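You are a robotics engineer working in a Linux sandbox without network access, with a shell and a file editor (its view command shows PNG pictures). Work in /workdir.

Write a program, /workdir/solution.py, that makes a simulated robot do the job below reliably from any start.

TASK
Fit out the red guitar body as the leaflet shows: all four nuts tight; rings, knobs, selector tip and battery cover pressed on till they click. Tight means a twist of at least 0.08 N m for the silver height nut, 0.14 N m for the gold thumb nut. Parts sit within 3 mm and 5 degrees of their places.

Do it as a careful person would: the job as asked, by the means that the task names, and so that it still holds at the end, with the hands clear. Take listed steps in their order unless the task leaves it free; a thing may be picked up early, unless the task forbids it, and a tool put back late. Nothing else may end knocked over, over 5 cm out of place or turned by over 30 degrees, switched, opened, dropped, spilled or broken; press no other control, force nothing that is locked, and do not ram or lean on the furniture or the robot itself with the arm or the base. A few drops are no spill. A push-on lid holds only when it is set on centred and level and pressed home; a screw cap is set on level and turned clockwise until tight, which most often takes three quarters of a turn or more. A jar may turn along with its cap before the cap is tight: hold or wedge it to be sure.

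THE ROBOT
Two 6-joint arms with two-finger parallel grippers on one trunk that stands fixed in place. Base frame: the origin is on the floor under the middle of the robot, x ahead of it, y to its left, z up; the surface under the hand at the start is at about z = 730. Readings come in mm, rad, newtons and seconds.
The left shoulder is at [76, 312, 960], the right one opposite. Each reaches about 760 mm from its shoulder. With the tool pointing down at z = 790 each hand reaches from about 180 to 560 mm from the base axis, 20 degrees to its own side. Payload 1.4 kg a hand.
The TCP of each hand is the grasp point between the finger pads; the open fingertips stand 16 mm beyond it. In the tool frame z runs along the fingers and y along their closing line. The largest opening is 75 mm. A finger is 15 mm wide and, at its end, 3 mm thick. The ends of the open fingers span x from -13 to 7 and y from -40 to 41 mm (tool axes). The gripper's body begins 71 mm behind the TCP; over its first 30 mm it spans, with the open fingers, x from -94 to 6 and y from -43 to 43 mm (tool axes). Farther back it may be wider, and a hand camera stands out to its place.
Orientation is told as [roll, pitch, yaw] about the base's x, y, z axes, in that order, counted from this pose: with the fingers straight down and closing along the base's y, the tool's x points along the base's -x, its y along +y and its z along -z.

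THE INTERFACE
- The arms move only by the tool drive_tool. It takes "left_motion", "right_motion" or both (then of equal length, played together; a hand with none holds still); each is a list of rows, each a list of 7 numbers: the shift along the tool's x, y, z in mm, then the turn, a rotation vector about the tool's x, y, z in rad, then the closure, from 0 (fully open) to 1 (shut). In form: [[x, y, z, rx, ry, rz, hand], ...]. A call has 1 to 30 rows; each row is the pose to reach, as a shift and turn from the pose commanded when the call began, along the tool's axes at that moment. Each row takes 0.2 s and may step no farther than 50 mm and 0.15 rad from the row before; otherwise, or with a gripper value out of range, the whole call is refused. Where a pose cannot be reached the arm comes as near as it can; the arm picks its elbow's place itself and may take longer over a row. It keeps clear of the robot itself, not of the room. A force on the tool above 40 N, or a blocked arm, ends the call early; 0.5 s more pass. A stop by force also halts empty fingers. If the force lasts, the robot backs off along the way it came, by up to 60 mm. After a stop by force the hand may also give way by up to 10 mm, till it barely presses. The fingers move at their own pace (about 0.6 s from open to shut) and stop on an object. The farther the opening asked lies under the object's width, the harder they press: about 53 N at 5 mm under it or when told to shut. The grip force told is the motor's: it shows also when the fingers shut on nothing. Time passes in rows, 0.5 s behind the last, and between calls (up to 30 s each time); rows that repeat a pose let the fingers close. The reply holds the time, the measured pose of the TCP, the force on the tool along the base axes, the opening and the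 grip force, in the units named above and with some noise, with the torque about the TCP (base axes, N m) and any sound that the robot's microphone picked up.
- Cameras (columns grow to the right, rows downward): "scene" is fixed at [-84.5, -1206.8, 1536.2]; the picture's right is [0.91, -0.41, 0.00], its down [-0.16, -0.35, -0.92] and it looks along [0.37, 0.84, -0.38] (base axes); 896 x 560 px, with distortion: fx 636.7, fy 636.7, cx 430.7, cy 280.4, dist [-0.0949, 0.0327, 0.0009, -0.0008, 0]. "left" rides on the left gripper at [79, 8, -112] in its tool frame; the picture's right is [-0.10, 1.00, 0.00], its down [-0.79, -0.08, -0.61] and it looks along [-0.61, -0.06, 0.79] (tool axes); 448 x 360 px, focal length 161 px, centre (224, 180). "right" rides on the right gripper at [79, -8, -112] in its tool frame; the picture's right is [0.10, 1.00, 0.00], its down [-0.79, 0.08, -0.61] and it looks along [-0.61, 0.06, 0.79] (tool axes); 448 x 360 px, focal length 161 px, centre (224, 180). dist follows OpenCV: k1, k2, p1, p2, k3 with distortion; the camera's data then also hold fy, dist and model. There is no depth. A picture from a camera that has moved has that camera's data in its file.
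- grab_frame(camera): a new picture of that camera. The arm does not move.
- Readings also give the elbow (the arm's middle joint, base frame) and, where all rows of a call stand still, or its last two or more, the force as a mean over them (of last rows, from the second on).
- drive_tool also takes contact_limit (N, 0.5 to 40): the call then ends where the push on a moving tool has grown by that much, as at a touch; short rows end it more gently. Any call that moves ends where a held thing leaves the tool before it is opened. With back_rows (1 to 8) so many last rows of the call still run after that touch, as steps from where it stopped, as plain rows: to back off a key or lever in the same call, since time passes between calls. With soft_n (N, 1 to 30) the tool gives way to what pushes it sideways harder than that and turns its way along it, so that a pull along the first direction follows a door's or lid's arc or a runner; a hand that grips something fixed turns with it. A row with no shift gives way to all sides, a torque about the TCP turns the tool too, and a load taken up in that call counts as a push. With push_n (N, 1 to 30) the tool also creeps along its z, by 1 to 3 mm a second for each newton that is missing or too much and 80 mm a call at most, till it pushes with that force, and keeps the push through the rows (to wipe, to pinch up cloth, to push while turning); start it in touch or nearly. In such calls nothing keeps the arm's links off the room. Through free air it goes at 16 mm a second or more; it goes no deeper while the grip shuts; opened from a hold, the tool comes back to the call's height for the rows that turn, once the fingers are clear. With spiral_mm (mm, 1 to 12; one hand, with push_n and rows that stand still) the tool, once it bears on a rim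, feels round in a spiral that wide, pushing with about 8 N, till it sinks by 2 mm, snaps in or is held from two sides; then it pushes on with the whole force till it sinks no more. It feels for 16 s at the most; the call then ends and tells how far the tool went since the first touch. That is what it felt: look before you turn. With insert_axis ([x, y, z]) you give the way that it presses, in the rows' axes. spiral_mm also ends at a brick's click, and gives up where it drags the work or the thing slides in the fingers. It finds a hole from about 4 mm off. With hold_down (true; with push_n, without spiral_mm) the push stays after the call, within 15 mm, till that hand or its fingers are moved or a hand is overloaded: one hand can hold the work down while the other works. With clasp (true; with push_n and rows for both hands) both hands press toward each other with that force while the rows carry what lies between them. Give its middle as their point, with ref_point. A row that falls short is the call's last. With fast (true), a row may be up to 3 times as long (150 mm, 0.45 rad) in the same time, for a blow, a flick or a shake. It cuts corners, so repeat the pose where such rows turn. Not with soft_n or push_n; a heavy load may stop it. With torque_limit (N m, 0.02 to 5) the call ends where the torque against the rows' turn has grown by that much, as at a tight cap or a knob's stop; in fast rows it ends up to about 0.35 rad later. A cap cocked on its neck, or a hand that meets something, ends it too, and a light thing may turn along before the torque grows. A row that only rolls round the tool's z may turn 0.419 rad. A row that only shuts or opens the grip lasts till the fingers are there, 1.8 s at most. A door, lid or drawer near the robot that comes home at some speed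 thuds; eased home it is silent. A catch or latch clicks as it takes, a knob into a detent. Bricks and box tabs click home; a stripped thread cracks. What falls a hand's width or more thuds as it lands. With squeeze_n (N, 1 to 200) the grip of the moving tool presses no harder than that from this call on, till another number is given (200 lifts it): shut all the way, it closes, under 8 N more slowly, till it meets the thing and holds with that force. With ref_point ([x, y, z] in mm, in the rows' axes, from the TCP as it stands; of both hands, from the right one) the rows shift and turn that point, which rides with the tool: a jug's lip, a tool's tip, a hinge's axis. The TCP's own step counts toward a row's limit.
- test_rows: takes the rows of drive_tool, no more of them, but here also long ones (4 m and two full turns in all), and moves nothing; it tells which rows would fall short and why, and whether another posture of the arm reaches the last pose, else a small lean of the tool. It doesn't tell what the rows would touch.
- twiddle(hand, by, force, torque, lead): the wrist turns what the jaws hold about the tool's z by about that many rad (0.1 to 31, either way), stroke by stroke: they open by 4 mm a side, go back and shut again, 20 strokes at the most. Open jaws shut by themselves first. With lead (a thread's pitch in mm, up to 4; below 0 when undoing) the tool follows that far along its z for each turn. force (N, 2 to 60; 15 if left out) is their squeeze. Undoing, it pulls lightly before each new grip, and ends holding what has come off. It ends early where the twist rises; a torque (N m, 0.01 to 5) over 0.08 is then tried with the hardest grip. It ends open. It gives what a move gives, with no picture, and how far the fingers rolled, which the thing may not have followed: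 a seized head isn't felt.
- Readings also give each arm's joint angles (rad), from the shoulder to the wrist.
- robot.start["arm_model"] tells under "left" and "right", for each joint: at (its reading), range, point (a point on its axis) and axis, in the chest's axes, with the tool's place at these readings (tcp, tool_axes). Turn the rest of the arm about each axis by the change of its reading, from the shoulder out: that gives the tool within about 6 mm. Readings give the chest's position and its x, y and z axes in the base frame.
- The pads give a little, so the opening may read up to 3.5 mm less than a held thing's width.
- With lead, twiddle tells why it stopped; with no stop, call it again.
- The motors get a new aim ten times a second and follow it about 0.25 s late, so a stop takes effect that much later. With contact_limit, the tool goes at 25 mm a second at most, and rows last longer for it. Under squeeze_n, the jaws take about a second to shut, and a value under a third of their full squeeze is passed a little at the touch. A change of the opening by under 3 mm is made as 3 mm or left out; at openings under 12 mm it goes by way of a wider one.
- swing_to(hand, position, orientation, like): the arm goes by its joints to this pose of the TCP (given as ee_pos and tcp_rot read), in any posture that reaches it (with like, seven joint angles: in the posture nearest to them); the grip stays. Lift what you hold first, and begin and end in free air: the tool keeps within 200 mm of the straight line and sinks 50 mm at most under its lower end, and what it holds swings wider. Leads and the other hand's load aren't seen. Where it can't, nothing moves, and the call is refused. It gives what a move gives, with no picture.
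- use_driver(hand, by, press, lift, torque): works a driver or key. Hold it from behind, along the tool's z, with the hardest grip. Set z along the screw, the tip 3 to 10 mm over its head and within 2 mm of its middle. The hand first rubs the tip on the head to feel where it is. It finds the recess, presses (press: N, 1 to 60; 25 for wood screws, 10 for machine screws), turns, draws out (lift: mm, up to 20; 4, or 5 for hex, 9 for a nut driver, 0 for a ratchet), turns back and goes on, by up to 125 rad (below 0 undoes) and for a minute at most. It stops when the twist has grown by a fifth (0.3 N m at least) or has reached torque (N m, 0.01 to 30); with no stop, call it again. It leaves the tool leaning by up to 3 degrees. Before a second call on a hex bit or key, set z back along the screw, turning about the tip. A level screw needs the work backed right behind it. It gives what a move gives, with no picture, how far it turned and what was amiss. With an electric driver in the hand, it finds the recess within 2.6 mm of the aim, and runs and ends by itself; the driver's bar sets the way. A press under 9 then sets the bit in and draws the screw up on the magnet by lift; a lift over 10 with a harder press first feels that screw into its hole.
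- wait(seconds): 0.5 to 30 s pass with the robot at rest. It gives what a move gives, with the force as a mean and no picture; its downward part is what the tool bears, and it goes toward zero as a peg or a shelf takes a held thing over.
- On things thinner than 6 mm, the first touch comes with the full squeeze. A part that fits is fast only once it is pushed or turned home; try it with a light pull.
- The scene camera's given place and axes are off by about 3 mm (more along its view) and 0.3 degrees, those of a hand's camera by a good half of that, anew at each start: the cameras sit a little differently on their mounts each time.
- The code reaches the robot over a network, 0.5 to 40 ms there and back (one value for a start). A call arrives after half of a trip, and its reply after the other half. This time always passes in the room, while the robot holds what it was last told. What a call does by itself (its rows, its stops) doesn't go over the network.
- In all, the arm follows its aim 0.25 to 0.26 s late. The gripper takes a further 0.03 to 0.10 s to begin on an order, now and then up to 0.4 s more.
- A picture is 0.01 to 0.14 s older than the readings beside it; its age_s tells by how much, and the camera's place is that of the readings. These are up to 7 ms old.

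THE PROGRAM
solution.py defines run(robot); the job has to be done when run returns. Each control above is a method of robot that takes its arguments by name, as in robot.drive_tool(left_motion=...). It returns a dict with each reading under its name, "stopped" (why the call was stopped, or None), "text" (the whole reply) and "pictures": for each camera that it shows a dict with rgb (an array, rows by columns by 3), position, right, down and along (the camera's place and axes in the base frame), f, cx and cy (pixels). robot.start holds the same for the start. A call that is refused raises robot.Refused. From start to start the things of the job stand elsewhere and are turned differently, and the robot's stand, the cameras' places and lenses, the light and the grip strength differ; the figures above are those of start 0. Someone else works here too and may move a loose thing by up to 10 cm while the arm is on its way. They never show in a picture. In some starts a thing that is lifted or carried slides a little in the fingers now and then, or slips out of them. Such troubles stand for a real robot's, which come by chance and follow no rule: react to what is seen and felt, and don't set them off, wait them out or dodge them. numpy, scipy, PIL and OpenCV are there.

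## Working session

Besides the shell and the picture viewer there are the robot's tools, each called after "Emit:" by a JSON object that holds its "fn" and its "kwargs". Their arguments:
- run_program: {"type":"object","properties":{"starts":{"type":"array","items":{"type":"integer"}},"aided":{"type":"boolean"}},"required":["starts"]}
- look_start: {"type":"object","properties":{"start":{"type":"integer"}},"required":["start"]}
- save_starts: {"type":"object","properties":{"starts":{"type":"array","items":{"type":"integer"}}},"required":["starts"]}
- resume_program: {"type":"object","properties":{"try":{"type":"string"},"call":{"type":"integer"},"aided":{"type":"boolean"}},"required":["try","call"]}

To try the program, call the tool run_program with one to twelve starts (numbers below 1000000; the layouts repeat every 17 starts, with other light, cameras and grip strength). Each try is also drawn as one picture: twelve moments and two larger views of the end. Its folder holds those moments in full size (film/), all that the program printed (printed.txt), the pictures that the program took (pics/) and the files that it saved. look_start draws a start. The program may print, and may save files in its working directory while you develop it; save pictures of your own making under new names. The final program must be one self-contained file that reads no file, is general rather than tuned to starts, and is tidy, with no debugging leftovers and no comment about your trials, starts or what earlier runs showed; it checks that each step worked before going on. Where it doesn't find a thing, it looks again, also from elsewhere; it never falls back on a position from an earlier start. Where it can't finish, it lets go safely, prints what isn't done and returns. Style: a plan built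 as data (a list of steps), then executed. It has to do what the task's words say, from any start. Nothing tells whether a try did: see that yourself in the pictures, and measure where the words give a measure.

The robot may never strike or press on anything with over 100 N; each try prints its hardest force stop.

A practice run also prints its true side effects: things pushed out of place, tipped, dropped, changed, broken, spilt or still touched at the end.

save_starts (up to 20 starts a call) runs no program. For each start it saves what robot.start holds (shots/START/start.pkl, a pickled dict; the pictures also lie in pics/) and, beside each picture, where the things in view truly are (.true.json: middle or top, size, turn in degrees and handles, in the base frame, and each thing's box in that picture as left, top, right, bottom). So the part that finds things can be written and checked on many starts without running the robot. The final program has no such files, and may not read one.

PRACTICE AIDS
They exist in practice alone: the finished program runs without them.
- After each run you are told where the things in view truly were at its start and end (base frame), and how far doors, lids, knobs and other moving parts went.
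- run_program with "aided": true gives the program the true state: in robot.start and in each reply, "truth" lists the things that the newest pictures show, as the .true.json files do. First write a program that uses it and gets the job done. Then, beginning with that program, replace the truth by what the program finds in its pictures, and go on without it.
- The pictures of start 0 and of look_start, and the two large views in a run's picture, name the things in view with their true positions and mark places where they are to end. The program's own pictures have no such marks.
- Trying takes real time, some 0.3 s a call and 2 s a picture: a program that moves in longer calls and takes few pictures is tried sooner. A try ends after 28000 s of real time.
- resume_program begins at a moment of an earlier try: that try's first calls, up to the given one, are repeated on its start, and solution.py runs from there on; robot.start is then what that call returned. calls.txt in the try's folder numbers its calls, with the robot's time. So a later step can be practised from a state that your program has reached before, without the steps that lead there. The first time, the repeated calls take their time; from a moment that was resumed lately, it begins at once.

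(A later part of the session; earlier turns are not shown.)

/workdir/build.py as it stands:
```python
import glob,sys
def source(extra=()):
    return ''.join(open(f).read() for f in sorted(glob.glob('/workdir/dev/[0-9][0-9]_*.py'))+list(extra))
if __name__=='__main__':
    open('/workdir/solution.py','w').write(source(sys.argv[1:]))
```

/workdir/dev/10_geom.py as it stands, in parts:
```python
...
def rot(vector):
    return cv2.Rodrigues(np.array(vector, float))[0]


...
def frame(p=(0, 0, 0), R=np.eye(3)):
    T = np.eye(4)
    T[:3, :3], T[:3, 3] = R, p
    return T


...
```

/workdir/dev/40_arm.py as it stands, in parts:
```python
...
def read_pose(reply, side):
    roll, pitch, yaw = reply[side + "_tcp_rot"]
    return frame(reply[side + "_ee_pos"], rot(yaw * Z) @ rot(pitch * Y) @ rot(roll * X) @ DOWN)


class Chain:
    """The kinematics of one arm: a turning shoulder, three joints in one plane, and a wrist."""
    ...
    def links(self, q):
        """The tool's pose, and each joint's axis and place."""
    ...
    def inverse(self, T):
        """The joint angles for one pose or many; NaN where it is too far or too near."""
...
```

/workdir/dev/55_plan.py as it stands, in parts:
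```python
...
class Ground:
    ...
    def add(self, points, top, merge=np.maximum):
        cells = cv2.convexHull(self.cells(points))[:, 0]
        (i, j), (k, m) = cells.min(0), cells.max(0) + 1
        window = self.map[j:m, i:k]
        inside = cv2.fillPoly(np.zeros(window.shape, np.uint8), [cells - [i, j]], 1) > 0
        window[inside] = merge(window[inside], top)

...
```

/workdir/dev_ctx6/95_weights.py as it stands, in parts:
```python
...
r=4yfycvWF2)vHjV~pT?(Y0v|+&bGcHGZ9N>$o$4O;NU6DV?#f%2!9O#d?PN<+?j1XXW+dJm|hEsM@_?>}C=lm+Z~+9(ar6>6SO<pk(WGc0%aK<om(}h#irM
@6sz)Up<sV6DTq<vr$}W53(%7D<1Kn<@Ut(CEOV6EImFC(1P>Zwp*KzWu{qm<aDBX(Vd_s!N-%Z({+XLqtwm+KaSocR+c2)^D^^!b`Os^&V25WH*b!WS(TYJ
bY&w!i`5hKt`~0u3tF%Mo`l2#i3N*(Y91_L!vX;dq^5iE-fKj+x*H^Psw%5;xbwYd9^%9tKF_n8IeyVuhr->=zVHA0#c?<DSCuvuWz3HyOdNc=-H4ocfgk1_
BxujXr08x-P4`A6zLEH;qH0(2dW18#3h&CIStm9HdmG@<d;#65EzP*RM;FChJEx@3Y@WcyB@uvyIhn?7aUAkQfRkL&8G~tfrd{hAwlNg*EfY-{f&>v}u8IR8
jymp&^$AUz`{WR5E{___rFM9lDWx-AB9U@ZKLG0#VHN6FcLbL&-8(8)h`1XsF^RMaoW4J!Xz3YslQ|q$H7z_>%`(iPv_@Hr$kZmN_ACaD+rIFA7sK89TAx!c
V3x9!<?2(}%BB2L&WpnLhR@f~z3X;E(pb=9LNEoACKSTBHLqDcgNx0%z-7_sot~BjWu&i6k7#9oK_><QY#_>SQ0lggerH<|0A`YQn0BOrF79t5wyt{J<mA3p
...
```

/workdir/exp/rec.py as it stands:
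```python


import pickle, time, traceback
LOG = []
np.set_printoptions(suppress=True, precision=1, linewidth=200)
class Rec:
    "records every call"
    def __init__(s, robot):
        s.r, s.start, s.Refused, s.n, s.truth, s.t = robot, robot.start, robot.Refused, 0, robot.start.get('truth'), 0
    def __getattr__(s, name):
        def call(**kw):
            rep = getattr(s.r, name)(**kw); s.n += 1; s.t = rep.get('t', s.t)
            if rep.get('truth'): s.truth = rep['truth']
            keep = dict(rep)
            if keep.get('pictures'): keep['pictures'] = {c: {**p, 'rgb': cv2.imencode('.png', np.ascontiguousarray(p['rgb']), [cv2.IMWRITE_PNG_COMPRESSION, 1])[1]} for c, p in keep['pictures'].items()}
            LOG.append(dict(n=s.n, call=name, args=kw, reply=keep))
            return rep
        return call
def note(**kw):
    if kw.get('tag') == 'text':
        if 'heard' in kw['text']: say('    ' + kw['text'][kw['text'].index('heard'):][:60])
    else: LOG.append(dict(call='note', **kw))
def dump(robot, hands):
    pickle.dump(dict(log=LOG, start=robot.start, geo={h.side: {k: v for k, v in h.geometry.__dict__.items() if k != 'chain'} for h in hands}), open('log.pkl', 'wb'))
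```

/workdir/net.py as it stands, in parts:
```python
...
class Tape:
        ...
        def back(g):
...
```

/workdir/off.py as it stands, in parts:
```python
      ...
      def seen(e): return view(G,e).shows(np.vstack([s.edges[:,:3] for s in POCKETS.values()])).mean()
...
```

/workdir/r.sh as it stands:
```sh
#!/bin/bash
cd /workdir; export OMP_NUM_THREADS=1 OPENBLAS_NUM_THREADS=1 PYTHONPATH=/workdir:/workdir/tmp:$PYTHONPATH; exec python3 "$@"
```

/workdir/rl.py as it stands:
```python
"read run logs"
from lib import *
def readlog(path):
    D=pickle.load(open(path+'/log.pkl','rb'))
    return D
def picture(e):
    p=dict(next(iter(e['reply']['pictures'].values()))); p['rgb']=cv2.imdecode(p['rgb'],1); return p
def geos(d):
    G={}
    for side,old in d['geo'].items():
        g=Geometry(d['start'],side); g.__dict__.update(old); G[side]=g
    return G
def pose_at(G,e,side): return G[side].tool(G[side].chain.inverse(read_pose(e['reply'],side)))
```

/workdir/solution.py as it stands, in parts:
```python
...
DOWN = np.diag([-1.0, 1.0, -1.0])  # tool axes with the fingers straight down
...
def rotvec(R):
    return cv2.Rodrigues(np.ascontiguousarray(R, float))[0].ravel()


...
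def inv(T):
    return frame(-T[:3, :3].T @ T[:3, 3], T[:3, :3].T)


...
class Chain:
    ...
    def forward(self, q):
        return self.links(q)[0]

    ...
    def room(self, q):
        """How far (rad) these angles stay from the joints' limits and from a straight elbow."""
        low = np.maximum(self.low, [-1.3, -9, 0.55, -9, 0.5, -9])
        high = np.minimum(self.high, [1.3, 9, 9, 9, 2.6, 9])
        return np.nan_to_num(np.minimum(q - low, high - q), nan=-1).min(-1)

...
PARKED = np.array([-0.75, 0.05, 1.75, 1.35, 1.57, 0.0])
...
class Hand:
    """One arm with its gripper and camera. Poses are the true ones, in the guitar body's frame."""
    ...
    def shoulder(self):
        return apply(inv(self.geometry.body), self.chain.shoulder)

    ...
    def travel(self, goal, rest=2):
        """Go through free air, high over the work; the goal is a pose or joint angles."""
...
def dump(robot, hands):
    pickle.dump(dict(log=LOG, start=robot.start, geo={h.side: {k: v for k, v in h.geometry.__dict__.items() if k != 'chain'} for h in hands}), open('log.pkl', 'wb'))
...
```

View /workdir/tmp/a.png

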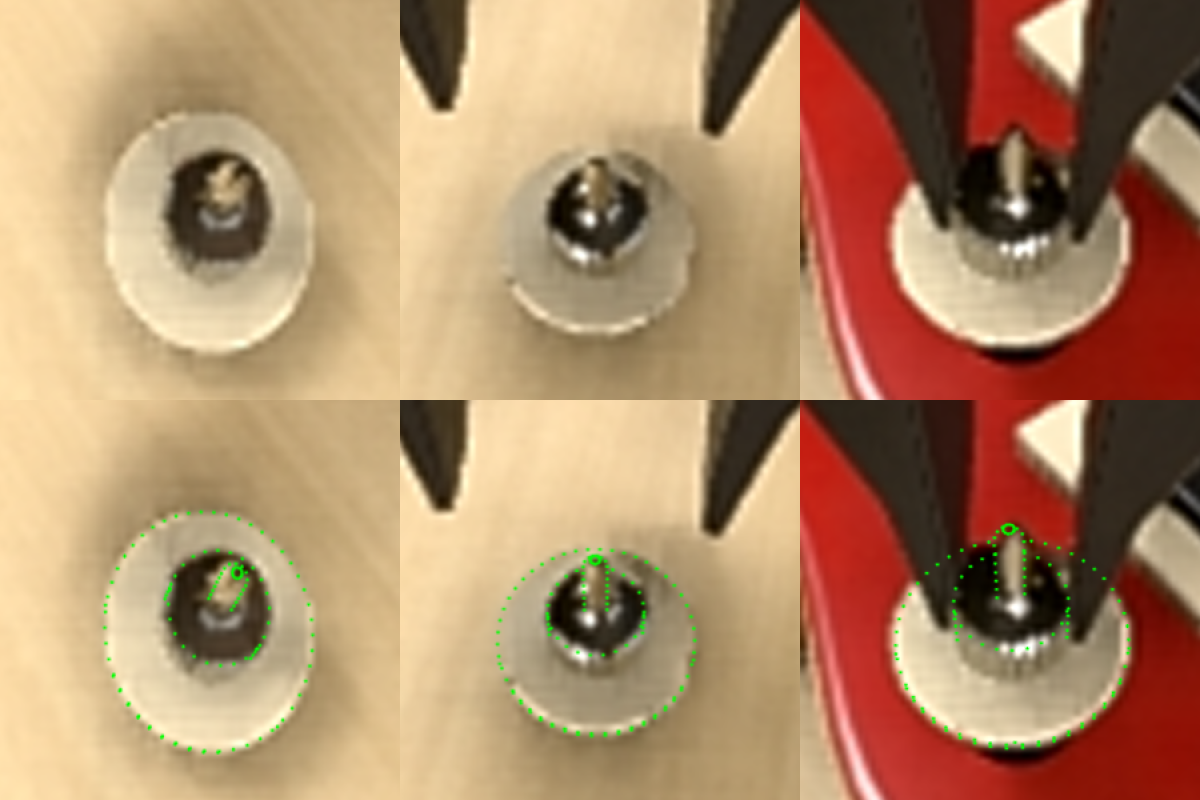

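```bash
cd /workdir && cat > tmp/w12.py <<'E'
from rl import *
import re
for run in sys.argv[1:]:
    d=readlog('runs/'+run); C={s:Chain(d['start'],s) for s in('left','right')}; cmd={s:read_pose(d['start'],s) for s in C}; seen=set()
    for e in d['log']:
        if e['call']=='swing_to': s=e['args']['hand']; cmd[s]=read_pose({s+'_ee_pos':e['args']['position'],s+'_tcp_rot':e['args']['orientation']},s)
        if e['call']=='drive_tool':
            s='left' if 'left_motion' in e['args'] else 'right'; R=e['args'][s+'_motion']; r=e['reply']; c=C[s]; T=[cmd[s]@frame(x[:3],rot(np.array(x[3:6]))) for x in R]; cmd[s]=T[-1]
            if 'out of reach' in r['text']:
                t=[l for l in r['text'].split('\n') if 'reach' in l][0]; q=c.inverse(read_pose(r,s)); _,_,pts=c.links(q); _,_,pw=c.links(c.inverse(T[-1]))
                if e['n']//30 in seen: continue
                seen.add(e['n']//30); print(run[-2:],e['n'],s,t[:150]); print('    want',c.inverse(T[-1]),pw[4].round(),T[-1][:3,3].round(),'got',q,'wrist',pts[4].round())
print(C['left'].low,C['left'].high,C['left'].points)
E
./r.sh tmp/w12.py 023_start64 023_start71 023_start75 021_start51 021_start63 | cut -c1-220 | head -60
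```

```text
64 1437 right right hand out of reach, approached as far as the arm can: row 2 (row 2: the arm would meet the robot's body; short by 5.0 mm and 0.0 rad)
    want [ 0.94  0.59  2.95 -1.27  1.71 -0.45] [ 168. -152.  882.] [259. -97. 747.] got [ 0.95  0.47  2.96 -1.14  1.71 -0.45] wrist [ 168. -151.  894.]
71 1330 left left hand out of reach, approached as far as the arm can: row 11 (row 11: the arm would meet the robot's body; short by 10.0 mm and 0.0 rad)
    want [ 0.16  0.    2.72 -0.08  1.65  0.16] [266. 266. 959.] [308. 266. 792.] got [ 0.16 -0.04  2.69  0.02  1.64  0.17] wrist [268. 267. 970.]
71 1350 left left hand out of reach, approached as far as the arm can: row 11 (row 11: the arm would meet the robot's body; short by 10.0 mm and 0.0 rad)
    want [ 0.16  0.    2.72 -0.08  1.65  0.15] [267. 266. 959.] [308. 266. 792.] got [ 0.16 -0.04  2.69  0.02  1.63  0.17] wrist [268. 266. 971.]
75 541 left left hand out of reach, approached as far as the arm can: row 1 (row 1: the arm can't take that pose from this posture; short by 0.0 mm and 0.052 rad)
    want [ 0.25  1.17  0.93  0.63  0.91 -0.89] [578. 166. 926.] [595.  84. 776.] got [ 0.27  1.13  0.94  0.58  0.91 -0.83] wrist [579. 158. 945.]
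75 630 left left hand out of reach, approached as far as the arm can: row 1 (row 1: the arm can't take that pose from this posture; short by 0.0 mm and 0.052 rad)
    want [ 0.25  1.16  0.94  0.62  0.91 -0.89] [577. 167. 927.] [594.  85. 777.] got [ 0.26  1.12  0.95  0.59  0.92 -0.82] wrist [578. 161. 946.]
75 673 left left hand out of reach, approached as far as the arm can: row 1 (row 1: the arm can't take that pose from this posture; short by 0.0 mm and 0.052 rad)
    want [ 0.25  1.15  0.95  0.61  0.91 -0.88] [577. 166. 930.] [595.  84. 780.] got [ 0.27  1.11  0.96  0.56  0.93 -0.82] wrist [577. 158. 946.]
75 690 left left hand out of reach, approached as far as the arm can: row 1 (row 1: the arm can't take that pose from this posture; short by 0.0 mm and 0.052 rad)
    want [ 0.25  1.15  0.94  0.61  0.91 -0.88] [577. 167. 928.] [595.  85. 778.] got [ 0.27  1.11  0.97  0.56  0.93 -0.82] wrist [577. 160. 945.]
75 728 left left hand out of reach, approached as far as the arm can: row 1 (row 1: the arm can't take that pose from this posture; short by 0.0 mm and 0.052 rad)
    want [ 0.25  1.15  0.94  0.62  0.91 -0.88] [578. 166. 930.] [597.  84. 780.] got [ 0.27  1.11  0.97  0.55  0.92 -0.82] wrist [577. 158. 945.]
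75 760 left left hand out of reach, approached as far as the arm can: row 1 (row 1: the arm can't take that pose from this posture; short by 0.0 mm and 0.052 rad)
    want [ 0.25  1.15  0.95  0.61  0.91 -0.87] [577. 166. 928.] [595.  85. 778.] got [ 0.27  1.11  0.96  0.56  0.92 -0.82] wrist [577. 158. 946.]
75 784 left left hand out of reach, approached as far as the arm can: row 1 (row 1: the arm can't take that pose from this posture; short by 0.0 mm and 0.052 rad)
    want [ 0.25  1.15  0.94  0.61  0.92 -0.87] [577. 167. 928.] [595.  85. 778.] got [ 0.27  1.11  0.97  0.54  0.92 -0.82] wrist [577. 158. 946.]
75 816 left left hand out of reach, approached as far as the arm can: row 1 (row 1: the arm can't take that pose from this posture; short by 0.0 mm and 0.052 rad)
    want [ 0.25  1.15  0.95  0.61  0.91 -0.87] [577. 167. 929.] [596.  85. 779.] got [ 0.27  1.11  0.97  0.56  0.92 -0.83] wrist [577. 159. 945.]
75 853 left left hand out of reach, approached as far as the arm can: row 1 (row 1: the arm can't take that pose from this posture; short by 0.0 mm and 0.052 rad)
    want [ 0.25  1.15  0.95  0.61  0.92 -0.87] [577. 167. 928.] [595.  85. 777.] got [ 0.26  1.11  0.97  0.57  0.93 -0.82] wrist [577. 162. 946.]
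75 877 left left hand out of reach, approached as far as the arm can: row 1 (row 1: the arm can't take that pose from this posture; short by 0.0 mm and 0.052 rad)
    want [ 0.25  1.16  0.93  0.62  0.91 -0.88] [578. 167. 929.] [596.  84. 779.] got [ 0.27  1.12  0.95  0.57  0.92 -0.83] wrist [578. 159. 945.]
75 901 left left hand out of reach, approached as far as the arm can: row 1 (row 1: the arm can't take that pose from this posture; short by 0.0 mm and 0.052 rad)
    want [ 0.25  1.16  0.93  0.62  0.91 -0.89] [579. 167. 929.] [597.  85. 779.] got [ 0.27  1.11  0.96  0.55  0.92 -0.83] wrist [578. 158. 945.]
75 931 left left hand out of reach, approached as far as the arm can: row 1 (row 1: the arm can't take that pose from this posture; short by 0.0 mm and 0.052 rad)
    want [ 0.25  1.16  0.93  0.62  0.91 -0.88] [578. 166. 929.] [596.  84. 779.] got [ 0.27  1.11  0.96  0.55  0.92 -0.83] wrist [577. 158. 946.]
75 966 left left hand out of reach, approached as far as the arm can: row 1 (row 1: the arm can't take that pose from this posture; short by 0.0 mm and 0.052 rad)
    want [ 0.25  1.16  0.93  0.63  0.91 -0.89] [578. 166. 928.] [596.  84. 778.] got [ 0.27  1.12  0.95  0.57  0.93 -0.83] wrist [577. 159. 946.]
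75 1008 left left hand out of reach, approached as far as the arm can: row 1 (row 1: the arm can't take that pose from this posture; short by 0.0 mm and 0.052 rad)
    want [ 0.25  1.16  0.92  0.63  0.91 -0.89] [579. 166. 928.] [596.  84. 778.] got [ 0.26  1.12  0.95  0.58  0.92 -0.83] wrist [578. 160. 945.]
75 1037 left left hand out of reach, approached as far as the arm can: row 1 (row 1: the arm can't take that pose from this posture; short by 0.0 mm and 0.052 rad)
    want [ 0.25  1.16  0.92  0.63  0.91 -0.88] [579. 165. 929.] [596.  83. 779.] got [ 0.27  1.13  0.94  0.58  0.92 -0.83] wrist [579. 157. 946.]
75 1112 left left hand out of reach, approached as far as the arm can: row 1 (row 1: the arm can't take that pose from this posture; short by 0.0 mm and 0.052 rad)
    want [ 0.25  1.18  0.9   0.65  0.91 -0.9 ] [581. 166. 928.] [597.  84. 778.] got [ 0.27  1.14  0.91  0.61  0.92 -0.84] wrist [581. 157. 946.]
75 1160 left left hand out of reach, approached as far as the arm can: row 1 (row 1: the arm can't take that pose from this posture; short by 0.0 mm and 0.052 rad)
    want [ 0.25  1.17  0.9   0.64  0.91 -0.89] [580. 165. 929.] [598.  82. 779.] got [ 0.27  1.13  0.92  0.58  0.92 -0.84] wrist [580. 157. 946.]
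75 1185 left left hand out of reach, approached as far as the arm can: row 1 (row 1: the arm can't take that pose from this posture; short by 0.0 mm and 0.052 rad)
    want [ 0.25  1.17  0.91  0.64  0.91 -0.89] [580. 165. 928.] [597.  82. 778.] got [ 0.27  1.13  0.92  0.59  0.91 -0.85] wrist [580. 157. 946.]
75 1208 left left hand out of reach, approached as far as the arm can: row 1 (row 1: the arm can't take that pose from this posture; short by 0.0 mm and 0.052 rad)
    want [ 0.26  1.17  0.91  0.63  0.91 -0.89] [580. 165. 927.] [597.  82. 777.] got [ 0.27  1.13  0.94  0.57  0.91 -0.84] wrist [579. 157. 944.]
75 1238 left left hand out of reach, approached as far as the arm can: row 1 (row 1: the arm can't take that pose from this posture; short by 0.0 mm and 0.052 rad)
    want [ 0.25  1.17  0.91  0.63  0.91 -0.89] [580. 165. 927.] [598.  83. 777.] got [ 0.27  1.13  0.93  0.59  0.92 -0.83] wrist [579. 158. 945.]
75 1276 left left hand out of reach, approached as far as the arm can: row 1 (row 1: the arm can't take that pose from this posture; short by 0.0 mm and 0.052 rad)
    want [ 0.25  1.17  0.91  0.63  0.91 -0.89] [580. 165. 928.] [598.  83. 778.] got [ 0.27  1.13  0.92  0.58  0.91 -0.84] wrist [580. 157. 946.]
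75 1298 left left hand out of reach, approached as far as the arm can: row 1 (row 1: the arm can't take that pose from this posture; short by 0.0 mm and 0.052 rad)
    want [ 0.25  1.17  0.91  0.63  0.91 -0.89] [580. 165. 928.] [598.  83. 778.] got [ 0.27  1.13  0.92  0.58  0.91 -0.84] wrist [580. 157. 945.]
75 1320 left left hand out of reach, approached as far as the arm can: row 1 (row 1: the arm can't take that pose from this posture; short by 0.0 mm and 0.052 rad)
    want [ 0.25  1.17  0.91  0.63  0.91 -0.89] [580. 165. 928.] [598.  83. 777.] got [ 0.27  1.13  0.94  0.57  0.92 -0.84] wrist [579. 157. 945.]
75 1350 left left hand out of reach, approached as far as the arm can: row 1 (row 1: the arm can't take that pose from this posture; short by 0.0 mm and 0.052 rad)
    want [ 0.25  1.17  0.91  0.63  0.91 -0.89] [580. 165. 927.] [598.  83. 777.] got [ 0.27  1.13  0.93  0.59  0.91 -0.84] wrist [580. 158. 945.]
75 1382 left left hand out of reach, approached as far as the arm can: row 1 (row 1: the arm can't take that pose from this posture; short by 0.0 mm and 0.052 rad)
    want [ 0.25  1.17  0.91  0.63  0.91 -0.89] [580. 165. 928.] [598.  83. 778.] got [ 0.27  1.13  0.94  0.58  0.92 -0.83] wrist [579. 159. 945.]
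75 1413 left left hand out of reach, approached as far as the arm can: row 1 (row 1: the arm can't take that pose from this posture; short by 0.0 mm and 0.052 rad)
    want [ 0.25  1.17  0.91  0.63  0.91 -0.89] [580. 166. 927.] [598.  83. 777.] got [ 0.27  1.13  0.93  0.57  0.92 -0.84] wrist [580. 156. 945.]
75 1457 left left hand out of reach, approached as far as the arm can: row 1 (row 1: the arm can't take that pose from this posture; short by 0.0 mm and 0.052 rad)
    want [ 0.25  1.17  0.9   0.63  0.91 -0.89] [580. 165. 928.] [598.  83. 778.] got [ 0.27  1.13  0.93  0.57  0.92 -0.83] wrist [580. 157. 945.]
```

```bash
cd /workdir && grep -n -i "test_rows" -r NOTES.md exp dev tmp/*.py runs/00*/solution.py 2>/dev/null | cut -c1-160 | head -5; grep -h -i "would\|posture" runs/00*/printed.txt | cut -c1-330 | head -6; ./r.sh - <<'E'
from rl import *
d=readlog('runs/023_start75'); c=Chain(d['start'],'left'); print(c.low,c.high,c.points,c.wrist)
cmd=None
for e in d['log']:
    if e['call']=='swing_to' and e['args']['hand']=='left': cmd=read_pose({'l_ee_pos':e['args']['position'],'l_tcp_rot':e['args']['orientation']},'l')
    if e['call']=='drive_tool' and 'left_motion' in e['args'] and cmd is not None:
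        T=[cmd@frame(x[:3],rot(np.array(x[3:6]))) for x in e['args']['left_motion']]; cmd=T[-1]
        if e['n'] in(539,540,541): print(e['n'],c.inverse(np.array(T))[[0,-1]],[l for l in e['reply']['text'].split('\n') if 'reach' in l or 'stopped' in l][:1])
E
```

```text
runs/003_start9/solution.py:44:    print(robot.test_rows(left_motion=[[-300,0,100,0,0,0,0]]))
{'stopped': None, 'text': 'left hand would fall short: row 1 (row 1: joint 4 at its end (1 is at the shoulder); short by 168.0 mm and 0.0 rad; no clear posture reaches the last pose from here)', 'left hand would fall short': 'row 1 (row 1: joint 4 at its end (1 is at the shoulder); short by 168.0 mm and 0.0 rad; no clear posture
[-2.58 -1.54  0.03 -1.54  0.03 -2.06] [3.02 2.06 3.05 1.54 3.11 2.06] [[  60.    300.1   919.1 ]
 [  79.97  300.1   960.  ]
 [  79.96  300.1  1224.01]
 [  19.93  300.1  1469.04]
 [  19.93  300.1  1543.07]
 [  19.93  300.1  1543.07]] [ -44.     -0.   -166.32]
539 [[0.5  0.99 1.22 0.28 2.08 0.61]
 [0.5  0.99 1.22 0.28 2.08 0.61]] []
540 [[ 0.5   0.98  1.24  0.3   2.06  0.6 ]
 [ 0.25  1.17  0.93  0.63  0.91 -0.89]] []
541 [[ 0.25  1.17  0.93  0.63  0.91 -0.89]
 [ 0.25  1.17  0.93  0.63  0.91 -0.89]] ["left hand out of reach, approached as far as the arm can: row 1 (row 1: the arm can't take that pose from this posture; short by 0.0 mm and 0.052 rad)"]
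```

```bash
cd /workdir && cat > exp/m7.py <<'E'
def say(t): pass
def note(**k): pass
def extra(t): return ''
import pickle
def run(robot):
    rng=np.random.default_rng(int(abs(robot.start['left_ee_pos'][0])*10)); out=[]
    hands=[Hand(robot,s) for s in('left','right')]
    for h in sorted(hands,key=lambda h:h.q[0]): h.travel(PARKED,0)
    for h in hands:
        c=h.chain
        for q0 in([0.2,0.45,1.9,0.7,1.57,0],[0.75,0.6,1.7,0.7,1.57,0]):
            h.travel(np.array(q0),3); n=0
            while n<110:
                az=rng.uniform(-1.3,.75)*c.mirror; r=rng.uniform(130,380); p=np.r_[c.shoulder[:2]+r*np.array([np.cos(az),np.sin(az)]),rng.uniform(745,860)]
                if p[0]<200: continue
                R=rot(rng.uniform(0,1.1)*rot(rng.uniform(0,6.3)*Z)@X)@rot(rng.uniform(0,6.3)*Z)@DOWN; q=c.inverse(frame(p,R))
                if not c.room(q)>0.03 or q[2]<2.3 and rng.random()<.8: continue
                path=np.linspace(h.aim,q,31)[1:]; path=h.aim+(q-h.aim)*(1-np.linspace(1,0,31)[1:,None]**1.5); back=inv(c.forward(h.aim))
                rows=[[*T[:3,3].tolist(),*rotvec(T[:3,:3]).tolist(),0] for T in(back@c.forward(x) for x in path)]
                try: out.append((h.side,path,robot.test_rows(**{h.side+'_motion':rows})['text'])); n+=1
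                except robot.Refused as e: out.append((h.side,path,'REFUSED '+str(e))); n+=1
        h.travel(PARKED,0)
    pickle.dump(dict(out=out,start=robot.start),open('log.pkl','wb'))
E
python3 build.py exp/m7.py && python3 -c "exec(open('solution.py').read())"
```

```text
(no output)
```

Emit:
{"fn": "run_program", "kwargs": {"starts": [9,10]}}

```text
start 9: the program ran to its end; ended at 32 s after 452 calls; force stops 0; side effects: none; picture: runs/024_start9/film.png
truly, at the start (base frame, mm): black guitar pickup middle [436.0, 425.0, 755.0], turned -90.0 degrees; silver guitar pickup middle [439.0, 356.0, 755.0], turned -123.0 degrees; silver guitar bridge middle [505.0, 451.0, 747.0], turned -16.0 degrees; gold tailpiece middle [295.0, 455.0, 748.0], turned 21.0 degrees; silver control plate middle [615.0, -261.0, 754.0], turned 120.0 degrees; pickup selector middle [579.0, -341.0, 763.0], turned 171.0 degrees; blue preamp battery middle [455.0, -304.0, 750.0], turned 83.0 degrees; cream pickup ring middle [604.0, 371.0, 747.0], turned -128.0 degrees; silver height nut middle [282.0, 169.0, 746.0], turned -36.0 degrees; gold thumb nut middle [263.0, 77.0, 740.0], turned -82.0 degrees; silver height nut middle [435.0, 273.0, 746.0], turned -15.0 degrees; gold thumb nut middle [623.0, 240.0, 736.0], turned 94.0 degrees; black control knob middle [337.0, -161.0, 750.0], turned 9.0 degrees; black control knob middle [492.0, -206.0, 750.0], turned 88.0 degrees; orange selector tip middle [455.0, -225.0, 748.0], turned 124.0 degrees; black battery cover middle [405.0, -380.0, 748.0], turned 8.0 degrees
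truly, at the end (base frame, mm): black guitar pickup middle [436.0, 425.0, 755.0], turned -90.0 degrees; silver guitar pickup middle [439.0, 356.0, 755.0], turned -123.0 degrees; silver guitar bridge middle [505.0, 451.0, 747.0], turned -16.0 degrees; gold tailpiece middle [295.0, 455.0, 748.0], turned 21.0 degrees; silver control plate middle [615.0, -261.0, 754.0], turned 120.0 degrees; pickup selector middle [579.0, -341.0, 763.0], turned 171.0 degrees; blue preamp battery middle [455.0, -304.0, 750.0], turned 83.0 degrees; cream pickup ring middle [629.0, 476.0, 742.0], turned -103.0 degrees; cream pickup ring middle [604.0, 371.0, 747.0], turned -128.0 degrees; silver height nut middle [282.0, 169.0, 746.0], turned -36.0 degrees; gold thumb nut middle [263.0, 77.0, 740.0], turned -82.0 degrees; silver height nut middle [435.0, 273.0, 746.0], turned -15.0 degrees; gold thumb nut middle [623.0, 240.0, 736.0], turned 94.0 degrees; black control knob middle [337.0, -161.0, 750.0], turned 9.0 degrees; black control knob middle [492.0, -206.0, 750.0], turned 88.0 degrees; orange selector tip middle [455.0, -225.0, 748.0], turned 124.0 degrees

start 10: the program ran to its end; ended at 46 s after 452 calls; force stops 0; side effects: none; picture: runs/024_start10/film.png
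truly, at the start (base frame, mm): black guitar pickup middle [559.0, 250.0, 755.0], turned -2.0 degrees; silver guitar pickup middle [522.0, 180.0, 755.0], turned 87.0 degrees; silver guitar bridge middle [658.0, 129.0, 747.0], turned 89.0 degrees; gold tailpiece middle [389.0, 155.0, 748.0], turned -25.0 degrees; silver control plate middle [543.0, -543.0, 754.0], turned -148.0 degrees; pickup selector middle [444.0, -473.0, 763.0], turned -42.0 degrees; blue preamp battery middle [390.0, -342.0, 750.0], turned -14.0 degrees; cream pickup ring middle [700.0, 330.0, 742.0], turned -11.0 degrees; cream pickup ring middle [649.0, 195.0, 746.0], turned -90.0 degrees; silver height nut middle [563.0, 111.0, 746.0], turned -86.0 degrees; gold thumb nut middle [383.0, 274.0, 748.0], turned -19.0 degrees; silver height nut middle [436.0, 322.0, 740.0], turned -11.0 degrees; gold thumb nut middle [407.0, 65.0, 748.0], turned -10.0 degrees; black control knob middle [705.0, -367.0, 750.0], turned -32.0 degrees; black control knob middle [567.0, -423.0, 750.0], turned 134.0 degrees; orange selector tip middle [402.0, -236.0, 748.0], turned 68.0 degrees
truly, at the end (base frame, mm): black guitar pickup middle [559.0, 250.0, 755.0], turned -2.0 degrees; silver guitar pickup middle [522.0, 180.0, 755.0], turned 87.0 degrees; silver guitar bridge middle [658.0, 129.0, 747.0], turned 89.0 degrees; gold tailpiece middle [389.0, 155.0, 748.0], turned -25.0 degrees; silver control plate middle [543.0, -543.0, 754.0], turned -148.0 degrees; pickup selector middle [444.0, -473.0, 763.0], turned -42.0 degrees; blue preamp battery middle [390.0, -342.0, 750.0], turned -14.0 degrees; cream pickup ring middle [700.0, 330.0, 742.0], turned -11.0 degrees; cream pickup ring middle [649.0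, 195.0, 746.0], turned -90.0 degrees; silver height nut middle [563.0, 111.0, 746.0], turned -86.0 degrees; gold thumb nut middle [383.0, 274.0, 748.0], turned -19.0 degrees; silver height nut middle [436.0, 322.0, 740.0], turned -11.0 degrees; gold thumb nut middle [407.0, 65.0, 748.0], turned -10.0 degrees; black control knob middle [705.0, -367.0, 750.0], turned -32.0 degrees; black control knob middle [567.0, -423.0, 750.0], turned 134.0 degrees; orange selector tip middle [402.0, -236.0, 748.0], turned 68.0 degrees
```

```bash
cd /workdir && wc -l dev/*.py exp/rec.py exp/full.py build.py && cat b.sh r.sh
```

```text
   238 dev/10_geom.py
   158 dev/20_shapes.py
   198 dev/25_kinds.py
   138 dev/30_fit.py
   162 dev/40_arm.py
   237 dev/45_hand.py
    66 dev/50_body.py
   216 dev/55_plan.py
   208 dev/60_see.py
   500 dev/70_act.py
    80 dev/80_job.py
   835 dev/95_weights.py
    28 dev/base0.py
    73 dev/base1.py
    25 dev/kin0.py
    24 exp/rec.py
    57 exp/full.py
     5 build.py
  3248 total
#!/bin/bash
cd /workdir && python3 build.py exp/rec.py exp/full.py ${1:+exp/$1.py} && python3 -c "exec(open('solution.py').read())"
#!/bin/bash
cd /workdir; export OMP_NUM_THREADS=1 OPENBLAS_NUM_THREADS=1 PYTHONPATH=/workdir:/workdir/tmp:$PYTHONPATH; exec python3 "$@"
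```

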